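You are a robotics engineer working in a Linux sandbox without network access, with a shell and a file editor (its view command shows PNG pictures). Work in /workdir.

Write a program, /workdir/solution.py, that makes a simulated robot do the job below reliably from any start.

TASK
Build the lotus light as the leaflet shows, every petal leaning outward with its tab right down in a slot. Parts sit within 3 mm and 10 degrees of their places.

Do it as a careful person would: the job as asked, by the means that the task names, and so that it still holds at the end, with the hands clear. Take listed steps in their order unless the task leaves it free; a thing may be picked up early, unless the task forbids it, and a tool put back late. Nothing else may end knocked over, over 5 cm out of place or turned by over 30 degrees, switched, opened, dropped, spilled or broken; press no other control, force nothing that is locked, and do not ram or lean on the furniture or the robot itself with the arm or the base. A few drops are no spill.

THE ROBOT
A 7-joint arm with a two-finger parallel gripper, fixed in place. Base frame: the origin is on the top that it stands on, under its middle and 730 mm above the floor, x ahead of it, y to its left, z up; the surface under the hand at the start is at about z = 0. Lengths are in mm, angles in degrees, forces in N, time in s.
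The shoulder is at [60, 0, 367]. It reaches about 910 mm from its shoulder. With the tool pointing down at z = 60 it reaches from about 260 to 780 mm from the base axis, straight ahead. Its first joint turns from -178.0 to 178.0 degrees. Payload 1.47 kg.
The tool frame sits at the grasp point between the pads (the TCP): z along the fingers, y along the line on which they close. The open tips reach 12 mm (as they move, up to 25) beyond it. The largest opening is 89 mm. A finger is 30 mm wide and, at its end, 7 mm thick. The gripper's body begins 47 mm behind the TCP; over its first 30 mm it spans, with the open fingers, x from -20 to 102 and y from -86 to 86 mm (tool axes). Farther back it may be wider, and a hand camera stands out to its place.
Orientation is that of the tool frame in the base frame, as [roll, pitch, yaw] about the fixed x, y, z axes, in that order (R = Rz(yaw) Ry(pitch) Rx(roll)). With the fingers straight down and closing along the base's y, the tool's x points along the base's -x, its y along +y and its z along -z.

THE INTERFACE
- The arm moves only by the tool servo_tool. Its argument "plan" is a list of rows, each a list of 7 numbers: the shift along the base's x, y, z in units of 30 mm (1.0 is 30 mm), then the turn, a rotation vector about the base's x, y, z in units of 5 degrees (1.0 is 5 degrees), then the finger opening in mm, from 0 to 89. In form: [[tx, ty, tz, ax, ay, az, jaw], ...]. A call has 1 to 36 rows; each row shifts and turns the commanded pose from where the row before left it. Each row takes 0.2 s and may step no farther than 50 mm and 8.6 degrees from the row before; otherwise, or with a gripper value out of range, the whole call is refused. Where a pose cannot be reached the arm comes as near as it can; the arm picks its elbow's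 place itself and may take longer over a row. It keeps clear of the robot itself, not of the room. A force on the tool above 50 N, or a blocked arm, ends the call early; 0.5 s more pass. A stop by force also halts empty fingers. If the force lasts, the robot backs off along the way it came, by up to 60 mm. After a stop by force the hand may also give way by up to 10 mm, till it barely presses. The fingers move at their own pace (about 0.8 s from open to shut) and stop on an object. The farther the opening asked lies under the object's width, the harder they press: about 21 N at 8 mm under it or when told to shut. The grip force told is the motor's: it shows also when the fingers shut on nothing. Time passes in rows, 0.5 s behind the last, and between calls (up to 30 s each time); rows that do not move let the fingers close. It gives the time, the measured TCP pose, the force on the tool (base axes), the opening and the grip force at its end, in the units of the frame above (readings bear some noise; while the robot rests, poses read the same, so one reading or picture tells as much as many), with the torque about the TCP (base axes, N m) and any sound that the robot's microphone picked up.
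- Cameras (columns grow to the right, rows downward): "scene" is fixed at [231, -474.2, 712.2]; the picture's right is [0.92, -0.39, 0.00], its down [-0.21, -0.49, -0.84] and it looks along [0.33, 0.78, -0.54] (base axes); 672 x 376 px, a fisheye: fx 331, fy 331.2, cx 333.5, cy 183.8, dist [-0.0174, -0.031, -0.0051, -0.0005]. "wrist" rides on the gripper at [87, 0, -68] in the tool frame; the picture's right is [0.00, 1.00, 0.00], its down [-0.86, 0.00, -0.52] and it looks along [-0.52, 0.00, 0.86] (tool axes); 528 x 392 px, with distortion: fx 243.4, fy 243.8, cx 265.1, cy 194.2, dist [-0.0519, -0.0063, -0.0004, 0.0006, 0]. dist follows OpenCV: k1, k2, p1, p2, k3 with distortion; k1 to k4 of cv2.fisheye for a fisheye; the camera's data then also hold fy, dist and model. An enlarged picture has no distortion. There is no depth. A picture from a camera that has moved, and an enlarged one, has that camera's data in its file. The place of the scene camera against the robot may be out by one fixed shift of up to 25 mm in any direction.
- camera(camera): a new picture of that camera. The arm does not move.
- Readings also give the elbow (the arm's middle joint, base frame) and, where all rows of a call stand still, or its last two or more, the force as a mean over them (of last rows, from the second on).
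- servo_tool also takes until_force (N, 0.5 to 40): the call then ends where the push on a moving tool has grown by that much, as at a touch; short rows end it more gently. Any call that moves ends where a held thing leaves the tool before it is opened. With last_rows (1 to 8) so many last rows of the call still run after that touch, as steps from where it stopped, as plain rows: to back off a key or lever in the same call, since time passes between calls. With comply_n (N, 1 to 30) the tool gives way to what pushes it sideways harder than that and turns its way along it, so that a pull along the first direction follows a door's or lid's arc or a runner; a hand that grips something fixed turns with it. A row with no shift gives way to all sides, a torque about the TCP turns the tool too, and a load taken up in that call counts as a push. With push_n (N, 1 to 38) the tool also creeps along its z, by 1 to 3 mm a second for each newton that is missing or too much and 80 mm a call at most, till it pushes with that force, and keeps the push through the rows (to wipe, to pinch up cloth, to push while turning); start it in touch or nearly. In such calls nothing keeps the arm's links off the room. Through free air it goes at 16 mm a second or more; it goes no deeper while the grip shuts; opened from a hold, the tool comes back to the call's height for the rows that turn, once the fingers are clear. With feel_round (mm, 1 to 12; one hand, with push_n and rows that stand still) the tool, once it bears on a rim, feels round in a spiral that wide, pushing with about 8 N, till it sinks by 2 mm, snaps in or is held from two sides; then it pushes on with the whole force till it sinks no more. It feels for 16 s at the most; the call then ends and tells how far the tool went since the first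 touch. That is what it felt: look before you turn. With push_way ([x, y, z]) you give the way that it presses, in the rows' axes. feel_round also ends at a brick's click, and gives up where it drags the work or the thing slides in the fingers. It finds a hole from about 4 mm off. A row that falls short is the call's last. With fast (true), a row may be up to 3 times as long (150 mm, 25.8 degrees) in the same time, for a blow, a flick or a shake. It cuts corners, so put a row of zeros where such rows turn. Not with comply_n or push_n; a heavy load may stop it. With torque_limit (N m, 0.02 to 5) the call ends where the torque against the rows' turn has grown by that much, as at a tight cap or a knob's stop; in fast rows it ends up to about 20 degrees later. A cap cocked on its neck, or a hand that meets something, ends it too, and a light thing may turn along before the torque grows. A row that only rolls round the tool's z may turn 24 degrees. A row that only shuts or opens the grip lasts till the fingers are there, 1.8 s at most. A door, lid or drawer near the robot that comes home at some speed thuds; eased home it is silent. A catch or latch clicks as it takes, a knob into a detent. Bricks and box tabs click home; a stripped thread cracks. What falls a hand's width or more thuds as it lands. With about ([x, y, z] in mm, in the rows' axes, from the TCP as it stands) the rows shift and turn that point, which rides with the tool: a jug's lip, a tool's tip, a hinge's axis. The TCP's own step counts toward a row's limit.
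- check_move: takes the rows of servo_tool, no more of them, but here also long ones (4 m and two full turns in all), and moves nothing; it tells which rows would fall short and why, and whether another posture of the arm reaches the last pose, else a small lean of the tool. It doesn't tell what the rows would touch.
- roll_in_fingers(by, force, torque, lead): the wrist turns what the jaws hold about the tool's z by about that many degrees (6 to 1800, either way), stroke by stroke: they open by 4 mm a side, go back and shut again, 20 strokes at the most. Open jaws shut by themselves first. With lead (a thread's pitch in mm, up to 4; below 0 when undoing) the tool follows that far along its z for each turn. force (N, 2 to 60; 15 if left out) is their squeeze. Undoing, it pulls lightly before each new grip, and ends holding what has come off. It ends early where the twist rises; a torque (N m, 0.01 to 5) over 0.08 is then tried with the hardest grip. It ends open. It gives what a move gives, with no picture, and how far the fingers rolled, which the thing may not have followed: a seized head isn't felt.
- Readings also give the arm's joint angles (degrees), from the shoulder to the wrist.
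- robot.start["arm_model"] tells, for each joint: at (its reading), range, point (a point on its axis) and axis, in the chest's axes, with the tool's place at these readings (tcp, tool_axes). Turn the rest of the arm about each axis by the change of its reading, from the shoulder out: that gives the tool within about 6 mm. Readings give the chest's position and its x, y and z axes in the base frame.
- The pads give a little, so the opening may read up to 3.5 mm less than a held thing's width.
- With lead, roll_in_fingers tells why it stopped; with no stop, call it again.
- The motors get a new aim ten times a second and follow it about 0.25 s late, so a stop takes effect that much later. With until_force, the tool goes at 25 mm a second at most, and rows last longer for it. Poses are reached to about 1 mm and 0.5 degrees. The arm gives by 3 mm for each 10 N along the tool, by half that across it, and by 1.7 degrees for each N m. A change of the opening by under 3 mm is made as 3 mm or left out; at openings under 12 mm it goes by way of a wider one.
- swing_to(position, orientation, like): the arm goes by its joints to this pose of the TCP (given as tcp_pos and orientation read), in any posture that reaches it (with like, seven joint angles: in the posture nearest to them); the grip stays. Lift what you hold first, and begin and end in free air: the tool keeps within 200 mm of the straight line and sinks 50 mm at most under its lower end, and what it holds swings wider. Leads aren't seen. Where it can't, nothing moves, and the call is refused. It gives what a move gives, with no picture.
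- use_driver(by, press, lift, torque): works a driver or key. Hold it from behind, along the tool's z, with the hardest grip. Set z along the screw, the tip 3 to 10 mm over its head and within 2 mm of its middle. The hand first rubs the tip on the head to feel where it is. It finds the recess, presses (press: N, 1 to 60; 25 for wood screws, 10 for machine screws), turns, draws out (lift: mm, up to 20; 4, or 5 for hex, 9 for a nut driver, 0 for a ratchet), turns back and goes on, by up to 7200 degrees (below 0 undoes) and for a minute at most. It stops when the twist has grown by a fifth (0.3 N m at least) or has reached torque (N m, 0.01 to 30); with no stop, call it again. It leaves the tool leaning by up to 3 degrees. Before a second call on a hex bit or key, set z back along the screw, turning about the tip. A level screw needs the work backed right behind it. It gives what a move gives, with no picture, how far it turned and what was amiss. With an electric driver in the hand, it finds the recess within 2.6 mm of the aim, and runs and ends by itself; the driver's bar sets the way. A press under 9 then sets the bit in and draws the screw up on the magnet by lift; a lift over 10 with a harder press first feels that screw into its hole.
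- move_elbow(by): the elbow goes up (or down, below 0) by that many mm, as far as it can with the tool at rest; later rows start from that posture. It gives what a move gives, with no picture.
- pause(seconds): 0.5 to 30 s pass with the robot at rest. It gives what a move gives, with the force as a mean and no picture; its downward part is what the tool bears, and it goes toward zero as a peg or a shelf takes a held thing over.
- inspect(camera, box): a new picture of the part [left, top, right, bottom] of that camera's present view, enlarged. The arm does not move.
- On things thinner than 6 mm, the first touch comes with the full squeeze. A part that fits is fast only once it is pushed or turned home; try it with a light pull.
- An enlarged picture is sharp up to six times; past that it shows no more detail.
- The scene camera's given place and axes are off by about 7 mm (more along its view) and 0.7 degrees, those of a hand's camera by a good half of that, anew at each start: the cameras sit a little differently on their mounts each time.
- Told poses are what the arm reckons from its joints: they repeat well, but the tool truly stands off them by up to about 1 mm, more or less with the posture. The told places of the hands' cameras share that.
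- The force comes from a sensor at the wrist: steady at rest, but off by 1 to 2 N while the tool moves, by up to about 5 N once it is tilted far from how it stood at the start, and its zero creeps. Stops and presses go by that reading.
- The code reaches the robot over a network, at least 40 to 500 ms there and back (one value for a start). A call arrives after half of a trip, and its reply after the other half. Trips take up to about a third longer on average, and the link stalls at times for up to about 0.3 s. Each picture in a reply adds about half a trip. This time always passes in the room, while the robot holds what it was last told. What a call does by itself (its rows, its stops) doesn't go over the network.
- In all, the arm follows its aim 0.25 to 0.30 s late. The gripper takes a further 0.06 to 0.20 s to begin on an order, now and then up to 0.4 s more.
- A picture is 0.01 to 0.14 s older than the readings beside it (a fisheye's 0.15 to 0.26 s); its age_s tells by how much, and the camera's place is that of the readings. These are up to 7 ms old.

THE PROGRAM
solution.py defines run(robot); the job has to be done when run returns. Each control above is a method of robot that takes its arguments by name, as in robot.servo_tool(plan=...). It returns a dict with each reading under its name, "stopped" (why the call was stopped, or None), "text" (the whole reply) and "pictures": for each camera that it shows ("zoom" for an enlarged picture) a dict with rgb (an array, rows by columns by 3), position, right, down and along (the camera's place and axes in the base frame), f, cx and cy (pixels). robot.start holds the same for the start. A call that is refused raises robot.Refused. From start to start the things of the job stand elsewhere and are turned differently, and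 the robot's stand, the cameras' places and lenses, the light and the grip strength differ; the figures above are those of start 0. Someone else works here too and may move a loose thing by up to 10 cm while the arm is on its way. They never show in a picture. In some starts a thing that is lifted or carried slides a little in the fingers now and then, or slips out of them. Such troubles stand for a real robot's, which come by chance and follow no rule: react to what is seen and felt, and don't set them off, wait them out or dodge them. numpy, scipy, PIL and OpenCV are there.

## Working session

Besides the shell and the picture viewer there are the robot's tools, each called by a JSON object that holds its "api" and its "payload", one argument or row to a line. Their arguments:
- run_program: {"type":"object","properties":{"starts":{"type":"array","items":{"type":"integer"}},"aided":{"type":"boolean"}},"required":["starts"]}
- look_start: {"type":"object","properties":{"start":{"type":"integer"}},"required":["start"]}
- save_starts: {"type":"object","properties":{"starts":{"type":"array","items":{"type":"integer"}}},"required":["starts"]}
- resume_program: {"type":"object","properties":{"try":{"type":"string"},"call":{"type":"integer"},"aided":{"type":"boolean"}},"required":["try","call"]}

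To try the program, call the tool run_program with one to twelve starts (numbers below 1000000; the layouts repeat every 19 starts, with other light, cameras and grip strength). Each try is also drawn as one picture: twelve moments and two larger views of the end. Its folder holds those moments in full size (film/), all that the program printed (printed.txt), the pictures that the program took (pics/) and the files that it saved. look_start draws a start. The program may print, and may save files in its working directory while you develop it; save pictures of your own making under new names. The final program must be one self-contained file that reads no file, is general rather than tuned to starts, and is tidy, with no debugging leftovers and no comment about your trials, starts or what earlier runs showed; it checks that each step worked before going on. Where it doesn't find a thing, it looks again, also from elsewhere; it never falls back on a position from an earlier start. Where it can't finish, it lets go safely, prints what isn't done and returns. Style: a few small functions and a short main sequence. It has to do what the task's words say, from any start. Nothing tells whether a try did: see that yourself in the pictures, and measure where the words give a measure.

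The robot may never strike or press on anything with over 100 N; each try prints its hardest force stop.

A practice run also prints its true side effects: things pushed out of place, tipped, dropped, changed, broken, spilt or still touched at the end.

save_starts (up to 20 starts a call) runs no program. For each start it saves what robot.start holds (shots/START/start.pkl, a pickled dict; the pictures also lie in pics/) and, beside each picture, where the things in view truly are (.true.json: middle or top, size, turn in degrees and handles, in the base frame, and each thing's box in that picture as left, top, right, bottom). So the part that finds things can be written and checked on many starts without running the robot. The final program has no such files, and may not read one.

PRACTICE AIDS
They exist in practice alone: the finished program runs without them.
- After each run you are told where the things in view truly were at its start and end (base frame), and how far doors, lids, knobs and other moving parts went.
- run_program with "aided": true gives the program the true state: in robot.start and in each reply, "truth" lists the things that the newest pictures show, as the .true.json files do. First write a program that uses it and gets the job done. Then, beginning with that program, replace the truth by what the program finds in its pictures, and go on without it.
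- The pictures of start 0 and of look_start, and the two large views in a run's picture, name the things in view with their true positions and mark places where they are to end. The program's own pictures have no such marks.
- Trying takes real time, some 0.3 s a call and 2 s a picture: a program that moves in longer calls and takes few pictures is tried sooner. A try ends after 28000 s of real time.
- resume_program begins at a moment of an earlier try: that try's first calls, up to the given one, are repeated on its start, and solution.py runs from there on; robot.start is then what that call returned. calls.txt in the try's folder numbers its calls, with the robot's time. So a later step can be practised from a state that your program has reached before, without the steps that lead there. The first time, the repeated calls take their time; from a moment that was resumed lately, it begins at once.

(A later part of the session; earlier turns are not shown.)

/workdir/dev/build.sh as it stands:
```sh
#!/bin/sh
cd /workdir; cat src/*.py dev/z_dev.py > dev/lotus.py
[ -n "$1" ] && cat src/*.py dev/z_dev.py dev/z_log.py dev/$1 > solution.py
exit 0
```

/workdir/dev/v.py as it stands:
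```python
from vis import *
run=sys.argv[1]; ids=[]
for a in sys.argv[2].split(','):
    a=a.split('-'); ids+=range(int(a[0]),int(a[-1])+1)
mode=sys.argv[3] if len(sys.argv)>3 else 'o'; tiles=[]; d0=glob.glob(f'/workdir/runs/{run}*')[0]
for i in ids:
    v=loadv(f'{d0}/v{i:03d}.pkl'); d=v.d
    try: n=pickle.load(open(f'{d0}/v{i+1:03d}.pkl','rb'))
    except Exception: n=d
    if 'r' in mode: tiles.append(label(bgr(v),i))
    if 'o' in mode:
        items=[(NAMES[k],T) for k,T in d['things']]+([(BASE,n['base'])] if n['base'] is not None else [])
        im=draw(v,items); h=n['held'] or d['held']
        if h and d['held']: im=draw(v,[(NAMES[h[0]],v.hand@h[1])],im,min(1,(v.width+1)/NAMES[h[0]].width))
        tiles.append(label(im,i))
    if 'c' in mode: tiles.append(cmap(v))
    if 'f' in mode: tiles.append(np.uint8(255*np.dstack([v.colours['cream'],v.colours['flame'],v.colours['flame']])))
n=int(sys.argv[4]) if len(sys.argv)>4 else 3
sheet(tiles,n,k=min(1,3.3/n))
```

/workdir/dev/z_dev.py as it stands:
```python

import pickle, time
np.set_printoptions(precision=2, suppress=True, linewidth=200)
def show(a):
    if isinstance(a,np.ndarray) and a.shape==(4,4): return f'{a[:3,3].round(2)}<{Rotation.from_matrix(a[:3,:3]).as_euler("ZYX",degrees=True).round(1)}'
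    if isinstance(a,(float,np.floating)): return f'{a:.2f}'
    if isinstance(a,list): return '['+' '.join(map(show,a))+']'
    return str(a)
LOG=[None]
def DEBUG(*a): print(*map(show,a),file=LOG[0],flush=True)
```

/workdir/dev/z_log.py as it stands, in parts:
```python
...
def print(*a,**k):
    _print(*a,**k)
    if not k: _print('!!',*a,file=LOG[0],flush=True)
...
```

```bash
cd /workdir; grep -v "^detect\|^photo" runs/023_start9/log.txt | cut -c1-220 | head -150
```

```text
base [288.51 -99.78  24.95]<[0.4 0.  0. ] board [ 324.85 -100.36    0.  ]<[ 0.2  0.  -0. ] leaflet [165.08   4.03   0.  ]<[0.1 0.  0. ] mount [  -0.24  -38.61 -101.28]<[-0.1  0.2 -0.2] grey [0.07 0.03] rms 0.40 [-0.09  0
survey [ 385.07 -160.13   25.  ] [[tea light [114.64 -19.74   5.76]<[ 2.8 -0.  -0.7]] [white petal [ -55.85 -230.97   21.02]<[-89.6   1.    0.1]] [white petal [  34.27 -230.72   21.18]<[-90.1   1.   -0. ]]]
PICK tea light [114.64 -19.74   5.76]<[ 2.8 -0.  -0.7] grasp [ 6.    0.   18.06]<[-150.   -0.    0.] lean 0.71 3.14
  reach True [ 36.  -2. -54. 144.  -3.  37. -48.]
  seen [ 0.39 -0.33  0.41]<[-0.   0.1  0.4] 0.81
  seen [ 0.32 -0.59  0.37]<[-0.   0.2  0.4] 0.85
  closed 37.60 23.60 [0.30 -0.20 0.20]
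  grip 28.00 37.60 23.80
  held [-0.45  0.73 -0.43]<[0.  0.1 0.1] 0.67 37.60 23.80
SWING False [ 67. -15. -82. 144. 156. -40. 153.] [ 42.  -2. -61. 143.  -3.  38. -49.] [ 42.  -2. -61. 143.  -3.  38. -49.] None
  reach True [ 67. -13. -83. 144. 159. -40. 150.]
  grip 28.00 37.60 23.80
place tea light -0.22 True 0
  base [0.03 0.86 0.12]<[ 0. -0. -0.] 0.98
  grip 28.00 37.60 24.10
  held [ 0.12  0.06 -0.04]<[ 0.1 -0.3  0.1] 0.71 37.60 24.10
  base [-0.01 -1.05 -0.4 ]<[-0. -0. -0.] 0.97
  foot [ 0.06  0.73 14.6 ]<[0.2 0.  0.2] [-0.20 -0.20 0.00]
  grip 28.00 37.60 23.60
  held [-0.08  0.04 -0.01]<[-0.1  0.2  0.1] 0.72 37.60 23.60
  base [0.38 0.37 0.16]<[-0. -0. -0.] 0.96
  foot [ 0.29 -0.3   1.92]<[0.2 0.2 0.3] [0.60 -0.10 -0.10]
  grip 28.00 37.60 24.40
  held [-0.11 -0.1  -0.1 ]<[-0.   0.1 -0.1] 0.74 37.60 24.40
  base [-0.45  0.42  0.05]<[ 0. -0. -0.] 0.92
  foot [ 0.18 -0.06 -4.22]<[ 0.1  0.1 -0.3] [0.30 -0.30 -0.20]
  move 102.80 short by [0.53 0.32 1.9 ] stopped in row 2: the force on the tool changed by as much as was aske []
  home [0.45 0.19 0.38]<[ 0.1  0.1 -0.2] [0.00 -0.50 0.70] 37.60 23.80
  base [0.22 0.33 0.52]<[ 0.  0. -0.] 0.96
  sits tea light [0.27 0.08 0.76]<[-0.3  0.2 -0.2] 0.88
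survey [318.68 209.62  25.  ] [[white petal [ -55.85 -230.97   21.02]<[-89.6   1.    0.1]] [white petal [  34.27 -230.72   21.18]<[-90.1   1.   -0. ]] [pink petal [-99.63 369.21  20.9 ]<[-89.2   1.3   0.7]] [pink petal [
PICK pink petal [-99.63 369.21  20.9 ]<[-89.2   1.3   0.7] grasp [-5.   0.  12.5]<[ 0. -5.  0.] lean 6.33 7.72
  reach True [ 62. -24.  -8. 167.  -0.  31. -37.]
  seen [-0.22  0.37 -0.7 ]<[-0.4 -0.5 -0.1] 0.83
  seen [-0.51 -0.   -0.22]<[-0.5  0.3 -0.2] 0.80
  closed 48.00 3.00 [-1.20 -1.80 2.60]
  grip 46.42 53.20 21.20
  held [ 8.21 -3.41 -4.27]<[ -0.8 -14.6  -2.6] 0.48 53.20 21.20
  reach True [  62.  -26.  -90.  139.  -22.   63. -154.]
  grip 46.42 55.20 27.90
place pink petal -19.55 True 0
  base [ 2.46  1.08 -0.01]<[-0.5 -0.   0. ] 0.23
!! Looking again: the base is no longer where it was.
  base [2.62 1.76 0.07]<[-0.  0.  0.] 0.27
  sits tea light [-0.67  0.26  0.43]<[ 0.1  0.8 -0.1] 0.82
survey [288.67 -98.85  25.  ] [[white petal [ -55.85 -230.97   21.02]<[-89.6   1.    0.1]] [white petal [  34.27 -230.72   21.18]<[-90.1   1.   -0. ]] [pink petal [-54.48 259.62  21.22]<[-89.5   1.8   0.1]] [pink petal [
  reach True [  64.  -35.  -90.  138.  -30.   66. -147.]
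  grip 46.42 55.20 28.30
place pink petal -19.55 True 0
  base [-0.51  0.21 -0.63]<[-0.1 -0.   0. ] 0.97
  grip 46.42 55.20 28.10
  held [-6.25  2.02  4.55]<[ 1.2 11.1  2. ] 0.80 55.20 28.10
  base [ 0.09 -0.54 -0.01]<[-0. -0.  0.] 0.97
  foot [-9.61  3.1  18.64]<[ 1.5 11.1  2.1] [0.10 -0.20 -0.30]
  grip 46.42 55.20 28.00
  held [-0.04  0.01 -0.04]<[ 0.  -0.1 -0. ] 0.69 55.20 28.00
  base [-0.25 -0.73  0.29]<[ 0.1 -0.   0. ] 0.96
  foot [ 0.1  -0.24  2.81]<[-0.1 -0.  -0.3] [0.70 -0.80 -0.30]
  grip 46.42 55.20 27.70
  held [-0.37 -0.09  0.58]<[ 0.   0.8 -0. ] 0.68 55.20 27.70
  base [ 0.21 -0.   -0.28]<[-0.  0.  0.] 0.96
  foot [-0.57 -0.35 -3.77]<[-0.   0.8 -0.2] [0.30 -0.20 -0.10]
  move 172.00 short by [-0.06 -0.54  1.02] stopped in row 4: the force on the tool changed by as much as was aske []
  home [ 0.21 -0.35 -0.44]<[-0.2  0.1  0.1] [0.70 -0.40 0.10] 55.20 27.40
  base [-0.39  0.4   0.16]<[-0.1 -0.   0. ] 0.98
  sits pink petal [ 0.72 -0.26  0.05]<[-0.1  2.   0. ] 0.87
PICK pink petal [-54.48 259.62  21.22]<[-89.5   1.8   0.1] grasp [-5.   0.  12.5]<[ 0. -5.  0.] lean 6.78 9.93
  reach True [ -66.  -27.   76.  150. -133.  -47.   62.]
  seen [ 0.26  0.25 -0.08]<[ 0.2 -0.2 -0. ] 0.08
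!! Looking again: the pink petal is no longer where it was.
survey [269.7 138.3  25. ] [[white petal [ -55.85 -230.97   21.02]<[-89.6   1.    0.1]] [white petal [  34.27 -230.72   21.18]<[-90.1   1.   -0. ]] [pink petal [ 80.4  369.45  21.03]<[-90.3   1.   -0.1]] [pink petal [-44
PICK pink petal [  3.12 376.18  27.65]<[-92.    2.7  -5.8] grasp [ 0.   0.  12.5]<[ 0. -5.  0.] lean 9.64 12.03
  reach True [-32. -17.  72. 147.  38.  44. -78.]
  seen [ 0.97  0.87 -1.55]<[ 0.3 -1.   0.3] 0.79
  seen [ 0.96  0.61 -2.02]<[ 0.5 -0.8  0.4] 0.80
  closed 47.60 2.80 [0.30 -0.50 0.00]
  grip 46.42 47.60 2.60
  held [-1.33 -0.4  -0.08]<[0.1 1.4 0.5] 0.86 47.60 2.60
SWING False [-58.  18.  60. 131. 155. -46. -15.] [-28. -14.  68. 148.  34.  42. -75.] [-28. -14.  68. 148.  34.  42. -75.] None
  reach True [-58.  18.  60. 131. 154. -46. -14.]
  grip 46.42 47.60 2.20
place pink petal -3.45 True 0
  base [ 0.89 -0.68  0.05]<[0. 0. 0.] 0.98
  grip 46.42 47.60 2.70
  held [ 0.12 -0.05 -0.06]<[-0.1 -0.3 -0.1] 0.81 47.60 2.70
  base [ 0.41 -0.02 -0.03]<[-0.1  0.   0. ] 0.98
  foot [-0.07  0.27 14.37]<[ 0.  -0.3 -0. ] [0.30 0.10 -0.50]
  grip 46.42 47.60 2.90
  held [-0.09  0.11 -0.13]<[-0.   0.1  0.1] 0.73 47.60 2.90
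  base [-0.13 -0.14 -0.17]<[ 0.  0. -0.] 0.98
  foot [ 0.23 -0.3   2.6 ]<[ 0.   0.1 -0.1] [0.20 -0.60 0.20]
  grip 46.42 47.60 2.50
  held [-0.9   0.04  0.91]<[0.1 2.1 0.2] 0.75 47.60 2.50
  base [0.15 0.33 0.07]<[-0.  0.  0.] 0.97
  foot [-1.21  0.02 -3.15]<[0.1 2.2 0.1] [0.40 -0.20 -0.20]
  move 236.80 short by [ 0.   -0.14  1.27] stopped in row 4: the force on the tool changed by as much as was aske []
  home [-0.3  -0.18 -0.09]<[ 0.1  0.3 -0. ] [0.30 0.00 0.10] 47.60 2.70
  base [-0.13 -0.39  0.19]<[0.1 0.  0. ] 0.98
  sits pink petal [ 0.96 -0.25 -0.24]<[0.2 1.5 0.2] 0.81
PICK pink petal [ 80.4  369.45  21.03]<[-90.3   1.   -0.1] grasp [-5.   0.  12.5]<[ 0. -5.  0.] lean 5.99 12.90
  reach True [  0.  33.  45. 106. 155. -49. 146.]
  seen [0.06 0.66 0.1 ]<[ 0.  -0.  -0.1] 0.07
!! Looking again: the pink petal is no longer where it was.
survey [403.9 249.1  25. ] [[white petal [ -55.85 -230.97   21.02]<[-89.6   1.    0.1]] [white petal [  34.27 -230.72   21.18]<[-90.1   1.   -0. ]] [pink petal [-44.57 273.56  29.93]<[-101.1  -76.8 -169.3]] [pink petal [
PICK pink petal [ 45.97 264.91  20.85]<[-90.9   1.7   0.3] grasp [-5.   0.  12.5]<[ 0. -5.  0.] lean 6.72 18.54
  reach True [  58.   17.  -46.  127. -152.  -43.   83.]
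  seen [ 0.1  -0.46 -0.42]<[ 0.  -0.1  0.1] 0.84
  seen [ 0.21 -1.39  0.15]<[-0.   0.5  0. ] 0.79
  closed 47.60 2.90 [0.50 -0.60 0.00]
  move 282.90 short by [ -0.09   0.03 -14.99] stopped in row 1: the held thing left the tool; the commanded pose is  []
  grip 46.42 47.60 2.40
  held [-1.43 -0.49  0.65]<[-0.6  1.8  0.4] 0.84 47.60 2.40
  reach True [  29.   16.  -79.  139. -153.  -43.   38.]
  grip 46.42 47.60 2.40
place pink petal -3.13 True 0
  base [-0.65  1.22 -0.27]<[-0. -0. -0.] 0.95
  grip 46.42 47.60 2.20
  held [-0.16  0.1   0.02]<[-0.   0.   0.2] 0.87 47.60 2.20
  base [-0.56 -0.    0.04]<[-0.1 -0.  -0. ] 0.96
  foot [-0.99  1.35 13.8 ]<[-0.1 -0.   0.3] [0.30 -0.10 0.20]
  grip 46.42 47.60 2.40
  held [-0.04 -0.06  0.06]<[ 0.2 -0.   0. ] 0.81 47.60 2.40
  base [0.43 0.08 0.08]<[ 0. -0. -0.] 0.96
  foot [0.06 0.14 2.67]<[ 0.  -0.   0.2] [0.50 -0.20 0.00]
  grip 46.42 47.60 2.80
  held [-0.79  0.08  0.79]<[-0.2  1.6  0. ] 0.78 47.60 2.80
  base [-0.32  0.07 -0.12]<[ 0. -0.  0.] 0.97
  foot [-1.25  0.14 -2.8 ]<[-0.   1.5  0.1] [0.30 -0.30 0.10]
  move 298.30 short by [-0.12 -0.35  1.07] stopped in row 4: the force on the tool changed by as much as was aske []
  home [ 0.43  0.06 -0.46]<[-0.1 -0.1  0. ] [0.00 -0.50 0.60] 47.60 2.90
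  base [ 0.18 -0.02  0.17]<[ 0. -0. -0.] 0.98
  sits pink petal [ 0.94  0.24 -0.14]<[0.1 1.4 0.1] 0.84
PICK pink petal [ 90.45 354.14  27.65]<[-92.6  65.8   0.1] grasp [-12.    0.   12.5]<[ 0. 15.  0.] lean 50.76 19.35
  reach True [   6.   30.   -9.  132. -101.  -57.   21.]
  seen [-0.36  0.72 -0.71]<[0.2 0.  0.4] 0.88
  seen [-0.51  0.2  -0.79]<[0.2 0.2 0.4] 0.84
  closed 47.60 2.00 [0.00 -1.60 3.00]
  grip 46.42 47.60 2.60
  held [-1.6  -0.55  0.08]<[ 0.3  1.  -0.2] 0.78 47.60 2.60
SWING False [  30.    8.  -60.  143. -155.  -47. -156.] [   5.   30.   -8.  133. -100.  -56.   20.] [   5.   30.   -8.  133. -100.  -56.   20.] None
  reach True [  27.    8.  -56.  143. -156.  -47. -155.]
  grip 46.42 47.60 2.80
place pink petal 15.93 True 0
  base [1.6  0.83 0.15]<[ 0.1 -0.   0. ] 0.97
  grip 46.42 47.60 2.80
  held [-0.41  0.02  0.57]<[-0.2  0.8  0. ] 0.88 47.60 2.80
  base [-0.6  -1.   -0.17]<[-0.1 -0.  -0. ] 0.98
  foot [-0.23 -0.17 14.85]<[-0.2  0.7  0.2] [-0.30 -0.30 0.30]
  grip 46.42 47.60 2.80
  held [-0.04  0.1   0.03]<[ 0.  -0.2  0.2] 0.83 47.60 2.80
```

View /workdir/runs/023_start9/film.png

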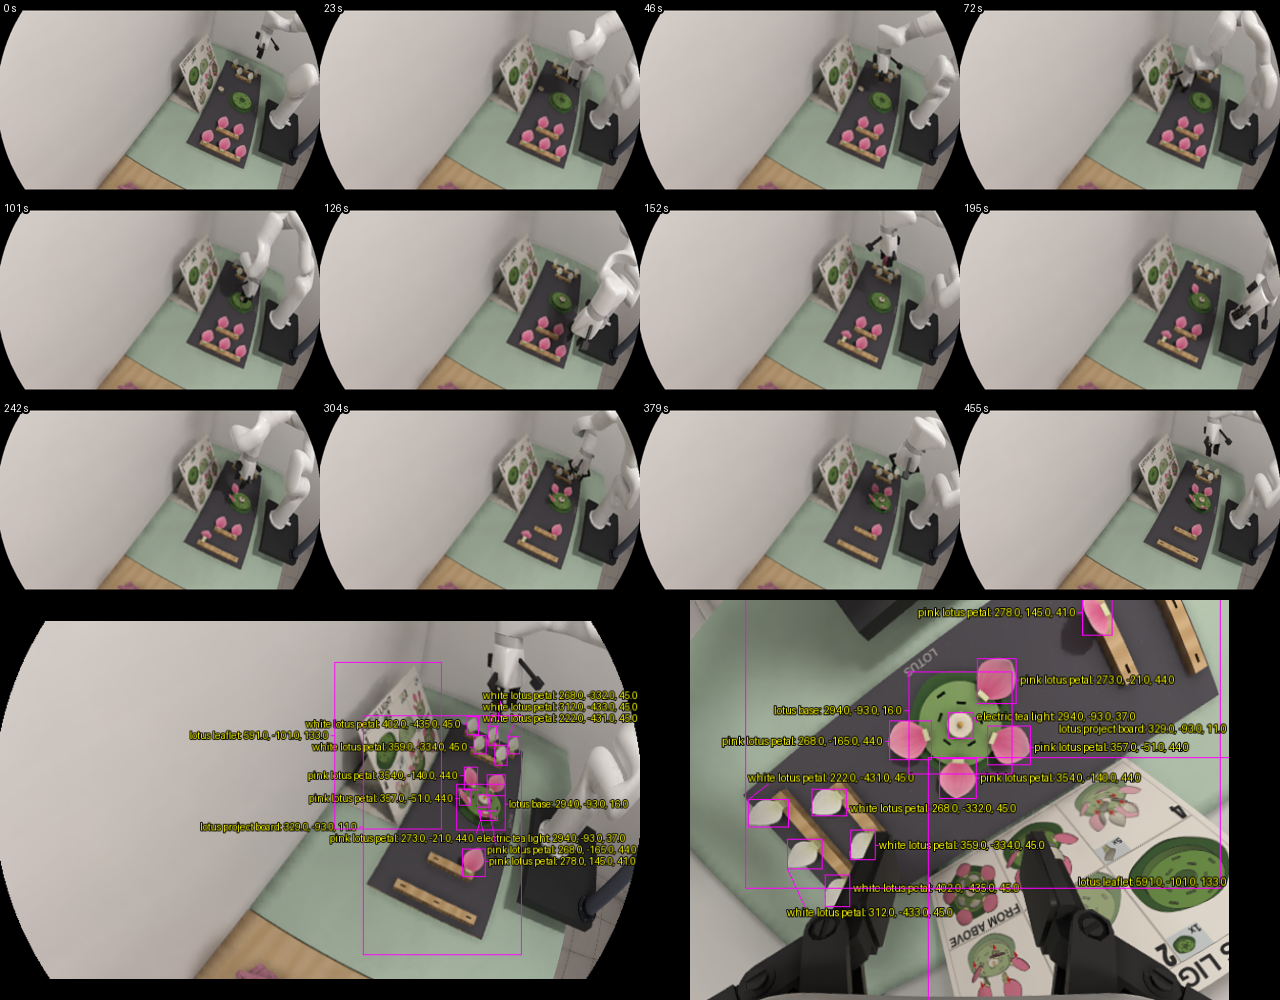

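```bash
cd /workdir; ls runs/023_start9 | head -20; grep -n "photo" runs/023_start9/log.txt | sed -n 14,30p; sed -n 50,80p runs/023_start9/calls.txt | cut -c1-250; python dev/v.py 023 21-23 ro 2
```

```text
calls.txt
film
film.png
log.txt
pics
printed.txt
solution.py
state.pkl
v001.pkl
v002.pkl
v003.pkl
v004.pkl
v005.pkl
v006.pkl
v007.pkl
v008.pkl
v009.pkl
v010.pkl
v011.pkl
v012.pkl
23:photo 14 68.40 [ 435.4 -123.6   85.7]<[ 33.    0.1 179.7]
27:photo 15 79.10 [ 434.6 -123.6  190.3]<[ 33.1   0.  179.8]
33:photo 16 93.50 [ 284.  -102.1  190.5]<[ 30.7   0.  180. ]
36:photo 17 96.00 [ 283.6 -102.7   74.2]<[ 30.6   0.  180. ]
41:photo 18 98.00 [ 284.3 -103.4   61.7]<[ 30.6   0.  180. ]
46:photo 19 100.60 [ 283.7 -102.4   55.7]<[ 30.6   0.  179.5]
52:photo 20 105.90 [ 282.7 -101.6   92.8]<[ 30.6   0.1 179.5]
55:photo 21 114.90 [399.8 266.8 328. ]<[ 35.3  14.8 179.9]
56:photo 22 117.50 [318.  309.3 328. ]<[ 90.2  15.1 179.8]
57:photo 23 120.20 [236.4 266.2 328.2]<[145.3  15.  180. ]
72:photo 24 128.30 [223.5 247.9 189.9]<[ 90.9  -6.3 179.2]
74:photo 25 130.30 [224.2 249.  103.8]<[ 90.5  -5.6 179.6]
78:photo 26 142.80 [223.7 248.7 190.9]<[ 91.2  -6.6 179.5]
83:photo 27 147.30 [ 351.5 -141.8  190.2]<[145.7 -19.4 177.2]
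86:photo 28 151.90 [370.3 -40.8 328.6]<[  35.2   15.  -179.7]
87:photo 29 155.20 [288.6   0.7 328.5]<[  90.1   14.9 -179.9]
88:photo 30 158.70 [ 341.4 -136.5  337.7]<[ 144.9  -14.7 -179.8]
50 100.6 s servo_tool
51 101.0 s inspect
52 102.8 s servo_tool
53 104.2 s servo_tool
54 105.9 s servo_tool
55 106.3 s inspect
56 109.2 s servo_tool
57 112.1 s swing_to
58 114.9 s swing_to
59 115.3 s inspect
60 117.5 s swing_to
61 118.0 s inspect
62 120.2 s swing_to
63 120.6 s inspect
64 126.3 s swing_to
65 126.7 s check_move
66 128.3 s servo_tool
67 128.7 s inspect
68 130.3 s servo_tool
69 130.7 s inspect
70 133.6 s servo_tool
71 135.1 s servo_tool
72 136.5 s pause
73 137.9 s pause
74 139.9 s servo_tool
75 142.8 s servo_tool
76 143.3 s inspect
77 147.3 s swing_to
78 147.7 s check_move
79 148.1 s inspect
80 151.9 s swing_to
```

```bash
cd /workdir; python dev/v.py 023 24-27 ro 4; cat dev/v.py >/dev/null
```

```text
(no output)
```

View /tmp/m1.png

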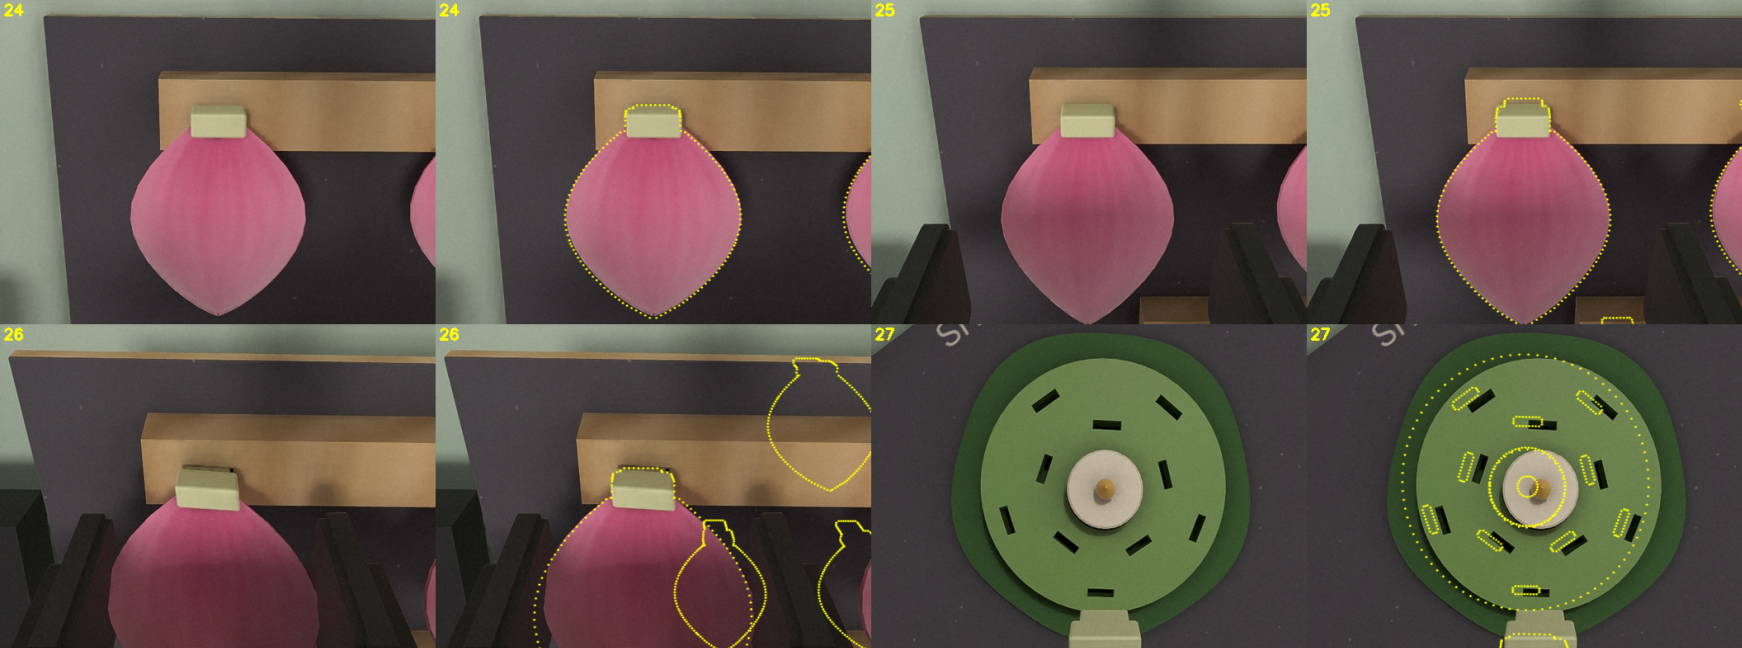

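```bash
cd /workdir; cat > dev/z_jam.py <<'E'
def run(robot):
    r=robot.start; print(r['tcp_pos'],r['orientation'],r['force'],r['width'],r['finger_force'])
    for i in range(8):
        r=robot.servo_tool(plan=[[0,0,(20/3 if i<3 else 2)/30,0,0,0,46.42]]) if 0 else robot.servo_tool(plan=[[0,0,2/30,0,0,0,46.42]]+[[0,0,0,0,0,0,46.42]]*2)
        print(r['tcp_pos'],r['orientation'],r['force'],r['ft_torque'],r['width'],r['finger_force'],r['stopped'])
    print(r['text'])
E
dev/build.sh z_jam.py
```

```text
(no output)
```

{"api": "resume_program", "payload": {
  "try": "023_start9",
  "call": 73
}}

```text
start 9: the program ran to its end; ended at 149 s after 8 calls; force stops 0; side effects: lotus outer is still touched; picture: runs/024_start9/film.png
truly, at the start (base frame, mm): electric tea light middle [440.0, -120.0, 25.0], turned -164.0 degrees; pink lotus petal middle [224.0, 247.0, 40.0], turned -90.0 degrees; pink lotus petal middle [314.0, 247.0, 40.0], turned -90.0 degrees; pink lotus petal middle [404.0, 247.0, 40.0], turned -90.0 degrees; pink lotus petal middle [269.0, 137.0, 40.0], turned -90.0 degrees; pink lotus petal middle [359.0, 137.0, 40.0], turned -90.0 degrees; white lotus petal middle [224.0, -440.0, 45.0], turned -90.0 degrees; white lotus petal middle [314.0, -440.0, 45.0], turned -90.0 degrees; white lotus petal middle [404.0, -440.0, 45.0], turned -90.0 degrees; white lotus petal middle [269.0, -340.0, 45.0], turned -90.0 degrees; white lotus petal middle [359.0, -340.0, 45.0], turned -90.0 degrees; lotus base middle [289.0, -100.0, 16.0], turned -90.0 degrees; lotus project board middle [324.0, -100.0, 11.0], turned -90.0 degrees; lotus leaflet middle [589.0, -100.0, 133.0], turned -90.0 degrees
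truly, at the end (base frame, mm): electric tea light middle [289.0, -99.0, 37.0], turned -167.0 degrees; pink lotus petal middle [224.0, 248.0, 56.0], turned -89.0 degrees; pink lotus petal middle [314.0, 247.0, 40.0], turned -90.0 degrees; pink lotus petal middle [404.0, 247.0, 40.0], turned -90.0 degrees; pink lotus petal middle [269.0, 137.0, 40.0], turned -90.0 degrees; pink lotus petal middle [359.0, 137.0, 40.0], turned -90.0 degrees; white lotus petal middle [224.0, -440.0, 45.0], turned -90.0 degrees; white lotus petal middle [314.0, -440.0, 45.0], turned -90.0 degrees; white lotus petal middle [404.0, -440.0, 45.0], turned -90.0 degrees; white lotus petal middle [269.0, -340.0, 45.0], turned -90.0 degrees; white lotus petal middle [359.0, -340.0, 45.0], turned -90.0 degrees; lotus base middle [289.0, -100.0, 16.0], turned -90.0 degrees; lotus project board middle [324.0, -100.0, 11.0], turned -90.0 degrees
[224.3, 248.4, 59.9] [179.4, -6.6, 90.7] [0.2, -0.7, 0.7] 47.6 3.4
[224.5, 248.3, 61.8] [179.4, -6.7, 90.7] [0.0, 0.1, -0.4] [0.03, 0.02, 0.0] 47.6 1.9 None
[224.2, 248.5, 63.9] [179.4, -6.7, 90.7] [0.0, 0.0, -0.2] [0.04, 0.0, -0.01] 47.6 2.6 None
[224.2, 248.4, 65.2] [179.4, -6.7, 90.8] [-0.2, -0.7, 0.0] [0.1, -0.02, -0.01] 47.6 2.9 None
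[224.1, 248.7, 67.7] [179.4, -6.7, 90.7] [-0.1, -0.5, 0.0] [0.07, -0.01, -0.02] 47.6 2.4 None
[224.2, 248.4, 69.6] [179.4, -6.7, 90.7] [0.1, -0.3, 0.0] [0.05, 0.01, -0.02] 47.6 2.9 None
[224.1, 248.5, 71.4] [179.4, -6.7, 90.7] [0.4, -0.1, -0.6] [0.03, 0.07, 0.0] 47.6 2.2 None
[224.1, 248.4, 73.4] [179.4, -6.7, 90.7] [0.2, -0.1, -0.1] [0.01, 0.04, -0.01] 47.6 2.0 None
[224.1, 248.5, 75.4] [179.4, -6.7, 90.7] [0.7, -0.3, -0.1] [0.04, 0.1, 0.0] 47.6 2.1 None
t: 148.8
tcp_pos: [224.1, 248.5, 75.4]
orientation: [179.4, -6.7, 90.7]
force: [0.7, -0.3, -0.1]
mean force: [0.5, -0.01, -0.07]
ft_torque: [0.04, 0.1, 0.0]
width: 47.6
finger_force: 2.1
joint angles: [58.1, 9.4, 7.8, 163.6, 50.3, 1.3, -75.2]
elbow: [105.9, 87.9, 648.1]
joints allow a turn about the tool's z of: [270.0, -190.0]
chest position: [-0.1, 0.1, 367.0]
chest axes: [[1.0, 0.0, 0.0], [0.0, 1.0, 0.0], [0.0, 0.0, 1.0]]
```

```bash
cd /workdir; cat > dev/z_jam.py <<'E'
def run(robot):
    r=robot.start; print(r['t'],r['tcp_pos'],r['orientation'],r['force'],r['width'],r['finger_force'],r['joint angles'])
    r=robot.pause(seconds=0.5); print(r['text'])
E
dev/build.sh z_jam.py
```

```text
(no output)
```

{"api": "resume_program", "payload": {
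  "try": "023_start9",
  "call": 74
}}

```text
start 9: the program ran to its end; ended at 140 s after 1 calls; force stops 0; side effects: lotus outer is still touched; picture: runs/025_start9/film.png
truly, at the start (base frame, mm): electric tea light middle [440.0, -120.0, 25.0], turned -164.0 degrees; pink lotus petal middle [224.0, 247.0, 40.0], turned -90.0 degrees; pink lotus petal middle [314.0, 247.0, 40.0], turned -90.0 degrees; pink lotus petal middle [404.0, 247.0, 40.0], turned -90.0 degrees; pink lotus petal middle [269.0, 137.0, 40.0], turned -90.0 degrees; pink lotus petal middle [359.0, 137.0, 40.0], turned -90.0 degrees; white lotus petal middle [224.0, -440.0, 45.0], turned -90.0 degrees; white lotus petal middle [314.0, -440.0, 45.0], turned -90.0 degrees; white lotus petal middle [404.0, -440.0, 45.0], turned -90.0 degrees; white lotus petal middle [269.0, -340.0, 45.0], turned -90.0 degrees; white lotus petal middle [359.0, -340.0, 45.0], turned -90.0 degrees; lotus base middle [289.0, -100.0, 16.0], turned -90.0 degrees; lotus project board middle [324.0, -100.0, 11.0], turned -90.0 degrees; lotus leaflet middle [589.0, -100.0, 133.0], turned -90.0 degrees
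truly, at the end (base frame, mm): electric tea light middle [289.0, -99.0, 37.0], turned -167.0 degrees; pink lotus petal middle [224.0, 248.0, 60.0], turned -89.0 degrees; pink lotus petal middle [314.0, 247.0, 40.0], turned -90.0 degrees; pink lotus petal middle [404.0, 247.0, 40.0], turned -90.0 degrees; pink lotus petal middle [269.0, 137.0, 40.0], turned -90.0 degrees; pink lotus petal middle [359.0, 137.0, 40.0], turned -90.0 degrees; white lotus petal middle [224.0, -440.0, 45.0], turned -90.0 degrees; white lotus petal middle [314.0, -440.0, 45.0], turned -90.0 degrees; white lotus petal middle [404.0, -440.0, 45.0], turned -90.0 degrees; white lotus petal middle [269.0, -340.0, 45.0], turned -90.0 degrees; white lotus petal middle [359.0, -340.0, 45.0], turned -90.0 degrees; lotus base middle [289.0, -100.0, 16.0], turned -90.0 degrees; lotus project board middle [324.0, -100.0, 11.0], turned -90.0 degrees
138.0 [224.1, 248.3, 79.8] [179.4, -6.7, 90.8] [-0.1, -0.4, -0.7] 47.6 2.7 [60.6, 7.8, 4.7, 164.4, 46.7, 2.3, -72.1]
t: 139.4
tcp_pos: [224.2, 248.4, 79.7]
orientation: [179.4, -6.7, 90.7]
force: [0.0, -0.2, -0.7]
mean force: [-0.15, -0.24, -0.63]
ft_torque: [0.05, 0.02, -0.01]
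width: 47.6
finger_force: 3.2
joint angles: [60.5, 7.9, 4.8, 164.3, 46.8, 2.3, -72.2]
elbow: [101.9, 82.1, 650.0]
chest position: [-0.1, 0.1, 367.0]
chest axes: [[1.0, 0.0, 0.0], [0.0, 1.0, 0.0], [0.0, 0.0, 1.0]]
```

{"api": "resume_program", "payload": {
  "try": "023_start9",
  "call": 75
}}

```text
start 9: the program ran to its end; ended at 141 s after 1 calls; force stops 0; side effects: lotus outer is still touched; picture: runs/026_start9/film.png
truly, at the start (base frame, mm): electric tea light middle [440.0, -120.0, 25.0], turned -164.0 degrees; pink lotus petal middle [224.0, 247.0, 40.0], turned -90.0 degrees; pink lotus petal middle [314.0, 247.0, 40.0], turned -90.0 degrees; pink lotus petal middle [404.0, 247.0, 40.0], turned -90.0 degrees; pink lotus petal middle [269.0, 137.0, 40.0], turned -90.0 degrees; pink lotus petal middle [359.0, 137.0, 40.0], turned -90.0 degrees; white lotus petal middle [224.0, -440.0, 45.0], turned -90.0 degrees; white lotus petal middle [314.0, -440.0, 45.0], turned -90.0 degrees; white lotus petal middle [404.0, -440.0, 45.0], turned -90.0 degrees; white lotus petal middle [269.0, -340.0, 45.0], turned -90.0 degrees; white lotus petal middle [359.0, -340.0, 45.0], turned -90.0 degrees; lotus base middle [289.0, -100.0, 16.0], turned -90.0 degrees; lotus project board middle [324.0, -100.0, 11.0], turned -90.0 degrees; lotus leaflet middle [589.0, -100.0, 133.0], turned -90.0 degrees
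truly, at the end (base frame, mm): electric tea light middle [289.0, -99.0, 37.0], turned -167.0 degrees; pink lotus petal middle [224.0, 248.0, 171.0], turned -89.0 degrees; pink lotus petal middle [314.0, 247.0, 40.0], turned -90.0 degrees; pink lotus petal middle [404.0, 247.0, 40.0], turned -90.0 degrees; pink lotus petal middle [269.0, 137.0, 40.0], turned -90.0 degrees; pink lotus petal middle [359.0, 137.0, 40.0], turned -90.0 degrees; white lotus petal middle [224.0, -440.0, 45.0], turned -90.0 degrees; white lotus petal middle [314.0, -440.0, 45.0], turned -90.0 degrees; white lotus petal middle [404.0, -440.0, 45.0], turned -90.0 degrees; white lotus petal middle [269.0, -340.0, 45.0], turned -90.0 degrees; white lotus petal middle [359.0, -340.0, 45.0], turned -90.0 degrees; lotus base middle [289.0, -100.0, 16.0], turned -90.0 degrees; lotus project board middle [324.0, -100.0, 11.0], turned -90.0 degrees
139.6 [224.3, 248.6, 190.5] [179.2, -6.7, 90.7] [0.1, 0.5, -0.6] 47.6 2.7 [60.4, -23.8, -6.2, 167.1, 1.7, 30.8, -37.4]
t: 141.0
tcp_pos: [224.3, 249.0, 190.5]
orientation: [179.4, -6.7, 90.7]
force: [0.2, -0.1, -0.7]
mean force: [0.21, 0.03, -0.38]
ft_torque: [0.02, 0.03, 0.0]
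width: 47.6
finger_force: 2.4
joint angles: [60.3, -23.6, -6.1, 166.9, 1.9, 30.9, -37.7]
elbow: [30.1, -62.9, 655.9]
chest position: [-0.1, 0.1, 367.0]
chest axes: [[1.0, 0.0, 0.0], [0.0, 1.0, 0.0], [0.0, 0.0, 1.0]]
```

```bash
cd /workdir; grep -n "^detect\|^survey\|^photo.*32[0-9]\.\|^photo.*33[0-9]\.[0-9]*\]" runs/023_start9/log.txt | cut -c1-200 | sed -n 1,75p
```

```text
11:photo 10 52.70 [ 467.  -101.8  328.4]<[ 35.2  15.  179.7]
12:photo 11 55.70 [384.8 -60.3 328.6]<[  90.4   14.9 -179.9]
14:detect tea light [ 435.07 -110.13   24.  ] [ 439.56 -119.66    5.76]<[ 3.1 -0.  -0.7] [0.76 0.19 0.15] 0.94
15:detect white petal [ 253.07 -369.13   24.  ] [ 269.87 -331.53   21.02]<[-89.4   1.    0.1] [0.73 0.73 0.46] 0.88
16:detect white petal [ 351.07 -362.13   24.  ] [ 359.99 -330.95   21.18]<[-89.9   1.   -0. ] [0.78 0.78 0.68] 0.96
17:detect white petal [ 540.07 -313.13   69.  ] [ 548.74 -340.12   31.7 ]<[ 62.8   4.1 -24.7] [0.45 0.57 0.43] 0.10
18:survey [ 385.07 -160.13   25.  ] [[tea light [114.64 -19.74   5.76]<[ 2.8 -0.  -0.7]] [white petal [ -55.85 -230.97   21.02]<[-89.6   1.    0.1]] [white petal [  34.27 -230.72   21.18]<[-90.1   1. 
55:photo 21 114.90 [399.8 266.8 328. ]<[ 35.3  14.8 179.9]
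56:photo 22 117.50 [318.  309.3 328. ]<[ 90.2  15.1 179.8]
57:photo 23 120.20 [236.4 266.2 328.2]<[145.3  15.  180. ]
58:detect pink petal [207.68 231.62   9.  ] [223.82 268.48  20.9 ]<[-88.9   1.3   0.7] [0.82 0.63 0.63] 0.96
59:detect pink petal [249.68 133.62  39.  ] [269.39 159.05  21.22]<[-89.3   1.8   0.1] [0.78 0.78 0.67] 0.99
60:detect pink petal [298.68 231.62  54.  ] [313.79 269.18  21.2 ]<[-89.3   1.6   0.5] [0.81 0.66 0.66] 0.97
61:detect pink petal [340.68 133.62  54.  ] [359.41 159.76  21.47]<[-89.4   2.1   0.1] [0.79 0.79 0.80] 0.99
62:detect pink petal [382.68 245.62  54.  ] [403.85 269.39  21.03]<[-90.1   1.   -0.1] [0.81 0.63 0.63] 0.94
63:detect white petal [522.68 126.62  39.  ] [555.27 122.35  69.35]<[-150.1  -38.2  135.8] [0.41 0.20 0.35] 0.10
64:detect white petal [522.68 147.62  69.  ] [557.4  127.69  96.71]<[-175.2  -38.1  157.7] [0.41 0.40 0.37] 0.19
65:detect white petal [501.68 147.62  69.  ] [544.57 155.67 102.16]<[  87.6   76.  -115. ] [0.35 0.32 0.19] 0.17
66:detect white petal [501.68 126.62  39.  ] [555.58 128.32  79.91]<[-150.8  -38.1  137.6] [0.35 0.41 0.34] 0.10
67:detect white petal [536.68 126.62  54.  ] [529.31 126.29  48.76]<[ 38.9  -2.8 -13.1] [0.26 0.17 0.20] 0.13
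68:detect white petal [543.68 140.62  69.  ] [559.96 127.15  96.75]<[-170.4  -27.4  159.1] [0.33 0.33 0.32] 0.22
69:survey [318.68 209.62  25.  ] [[white petal [ -55.85 -230.97   21.02]<[-89.6   1.    0.1]] [white petal [  34.27 -230.72   21.18]<[-90.1   1.   -0. ]] [pink petal [-99.63 369.21  20.9 ]<[-89.2   1.
86:photo 28 151.90 [370.3 -40.8 328.6]<[  35.2   15.  -179.7]
87:photo 29 155.20 [288.6   0.7 328.5]<[  90.1   14.9 -179.9]
88:photo 30 158.70 [ 341.4 -136.5  337.7]<[ 144.9  -14.7 -179.8]
91:survey [288.67 -98.85  25.  ] [[white petal [ -55.85 -230.97   21.02]<[-89.6   1.    0.1]] [white petal [  34.27 -230.72   21.18]<[-90.1   1.   -0. ]] [pink petal [-54.48 259.62  21.22]<[-89.5   1.
122:photo 37 190.10 [351.5 195.8 328.5]<[  35.3   14.9 -179.9]
123:photo 38 192.40 [269.4 237.7 328.3]<[  90.2   15.  -179.9]
124:photo 39 195.00 [187.7 195.2 328.6]<[ 145.3   14.9 -179.9]
125:detect pink petal [263.7 132.3  39. ] [279.06 166.81  22.1 ]<[-90.6   0.4   2.1] [0.79 0.79 0.79] 0.97
126:detect pink petal [312.7 244.3  54. ] [326.55 275.83  27.65]<[-91.8   2.7  -5.8] [0.78 0.78 0.57] 0.88
127:detect pink petal [347.7 139.3  54. ] [369.34 165.54  21.99]<[-91.8   0.6  -0.5] [0.63 0.63 0.78] 0.94
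128:detect pink petal [396.7 209.3  24. ] [413.27 256.02  28.7 ]<[-94.   64.6  -1.9] [0.91 0.91 0.91] 0.48
129:survey [269.7 138.3  25. ] [[white petal [ -55.85 -230.97   21.02]<[-89.6   1.    0.1]] [white petal [  34.27 -230.72   21.18]<[-90.1   1.   -0. ]] [pink petal [ 80.4  369.45  21.03]<[-90.3   1.  
132:photo 40 203.30 [329.8 249.6 190.2]<[  87.7   -7.6 -174.2]
138:photo 42 217.20 [329.4 248.7 189.8]<[  88.3   -6.8 -174.9]
171:photo 49 254.30 [484.8 306.4 328.1]<[  35.4   15.  -179.9]
172:photo 50 256.90 [403.4 349.7 328.1]<[ 90.3  15.2 180. ]
173:photo 51 259.60 [321.4 305.6 328.2]<[145.4  15.1 179.9]
174:detect pink petal [257.9 103.1   9. ] [279.25 173.03  29.93]<[-100.9  -76.8 -169.3] [0.67 0.33 0.36] 0.96
175:detect pink petal [348.9 138.1  39. ] [369.82 164.72  20.85]<[-90.7   1.7   0.3] [0.72 0.72 0.72] 0.98
176:detect pink petal [397.9 215.1   9. ] [413.96 254.12  27.65]<[-92.4  65.8   0.1] [0.76 0.76 0.76] 0.93
177:detect white petal [544.9 124.1  39. ] [585.87 123.55  59.37]<[-124.1   60.8   60.8] [0.23 0.21 0.20] 0.22
178:detect white petal [544.9 145.1  69. ] [573.48 118.96  74.52]<[151.1 -63.6 176.6] [0.28 0.27 0.24] 0.22
179:detect white petal [558.9 124.1  54. ] [586.04 128.64  64.05]<[ 154.2  -50.4 -141.6] [0.22 0.26 0.19] 0.24
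180:detect white petal [565.9 138.1  69. ] [579.5  115.83  73.49]<[ 139.2  -58.  -169.1] [0.22 0.22 0.25] 0.26
181:detect white petal [572.9 124.1  39. ] [587.49 120.65  47.86]<[-142.1   47.9   41.5] [0.20 0.26 0.24] 0.23
182:detect white petal [586.9 145.1  69. ] [609.69 129.45  85.65]<[175.3 -54.3 160.2] [0.16 0.23 0.34] 0.18
183:detect white petal [544.9 124.1  69. ] [584.83 131.5   67.11]<[ 159.7  -48.4 -144.6] [0.19 0.21 0.25] 0.24
184:detect white petal [530.9 138.1  54. ] [574.96 119.84  76.77]<[ 145.4  -53.  -168.9] [0.27 0.22 0.26] 0.24
185:detect white petal [523.9 124.1  39. ] [576.29 111.21  37.25]<[-134.9   50.9   62.4] [0.21 0.22 0.22] 0.24
186:detect white petal [586.9 131.1  54. ] [584.91 130.9   66.52]<[ 163.   -50.5 -148.8] [0.21 0.21 0.20] 0.23
187:detect white petal [523.9 152.1  69. ] [574.7  125.28  79.75]<[157.3 -68.  169.3] [0.29 0.28 0.26] 0.20
188:detect white petal [558.9 124.1  24. ] [596.14  94.07  40.21]<[ 145.   -26.7 -162.6] [0.29 0.24 0.22] 0.27
189:detect white petal [509.9 124.1  24. ] [574.49 103.18  27.03]<[-146.3   41.6   55.1] [0.21 0.23 0.22] 0.21
190:detect white petal [593.9 124.1  24. ] [603.86  82.2    1.85]<[-167.6   61.8   30.4] [0.24 0.27 0.23] 0.23
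191:survey [403.9 249.1  25. ] [[white petal [ -55.85 -230.97   21.02]<[-89.6   1.    0.1]] [white petal [  34.27 -230.72   21.18]<[-90.1   1.   -0. ]] [pink petal [-44.57 273.56  29.93]<[-101.1  -76.
236:photo 62 321.40 [412.1 219.2 189.9]<[ 87.7 -51.  179.1]
265:photo 68 352.60 [376.1 -34.6 328.8]<[ 35.4  15.1 179.8]
266:photo 69 355.10 [294.1   7.1 328.2]<[ 90.3  14.8 179.8]
267:photo 70 358.50 [ 348.4 -130.3  338.2]<[145.1 -15.2 180. ]
274:survey [294.3  -92.83  25.  ] [[white petal [ -55.85 -230.97   21.02]<[-89.6   1.    0.1]] [white petal [  34.27 -230.72   21.18]<[-90.1   1.   -0. ]] [pink petal [-44.57 273.56  29.93]<[-101.1  -
276:photo 71 364.20 [376.1 -34.9 328.3]<[ 35.3  14.9 180. ]
277:photo 72 366.80 [293.5   7.  329. ]<[ 90.2  15.1 179.9]
278:photo 73 370.20 [ 348.1 -130.4  337.9]<[145.  -15.1 179.9]
285:survey [294.04 -92.97  25.  ] [[white petal [ -55.85 -230.97   21.02]<[-89.6   1.    0.1]] [white petal [  34.27 -230.72   21.18]<[-90.1   1.   -0. ]] [pink petal [-44.57 273.56  29.93]<[-101.1  -
287:photo 74 376.00 [375.3 -35.3 328.4]<[ 35.2  15.  180. ]
288:photo 75 378.60 [293.7   7.3 328.2]<[  90.4   15.  -179.9]
289:photo 76 382.00 [ 347.5 -130.6  337.4]<[145.3 -15.1 180. ]
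296:survey [294.01 -93.09  25.  ] [[white petal [ -55.85 -230.97   21.02]<[-89.6   1.    0.1]] [white petal [  34.27 -230.72   21.18]<[-90.1   1.   -0. ]] [pink petal [-44.57 273.56  29.93]<[-101.1  -
298:photo 77 387.70 [375.8 -35.1 328.8]<[  35.3   15.  -179.8]
299:photo 78 390.20 [293.4   7.  327.9]<[ 90.5  15.2 180. ]
300:photo 79 393.60 [ 347.1 -130.   337.7]<[ 145.3  -15.  -179.9]
307:survey [293.8  -92.86  25.  ] [[white petal [ -55.85 -230.97   21.02]<[-89.6   1.    0.1]] [white petal [  34.27 -230.72   21.18]<[-90.1   1.   -0. ]] [pink petal [-44.57 273.56  29.93]<[-101.1  -
309:photo 80 399.30 [375.9 -34.7 328.5]<[ 35.2  14.9 179.8]
```

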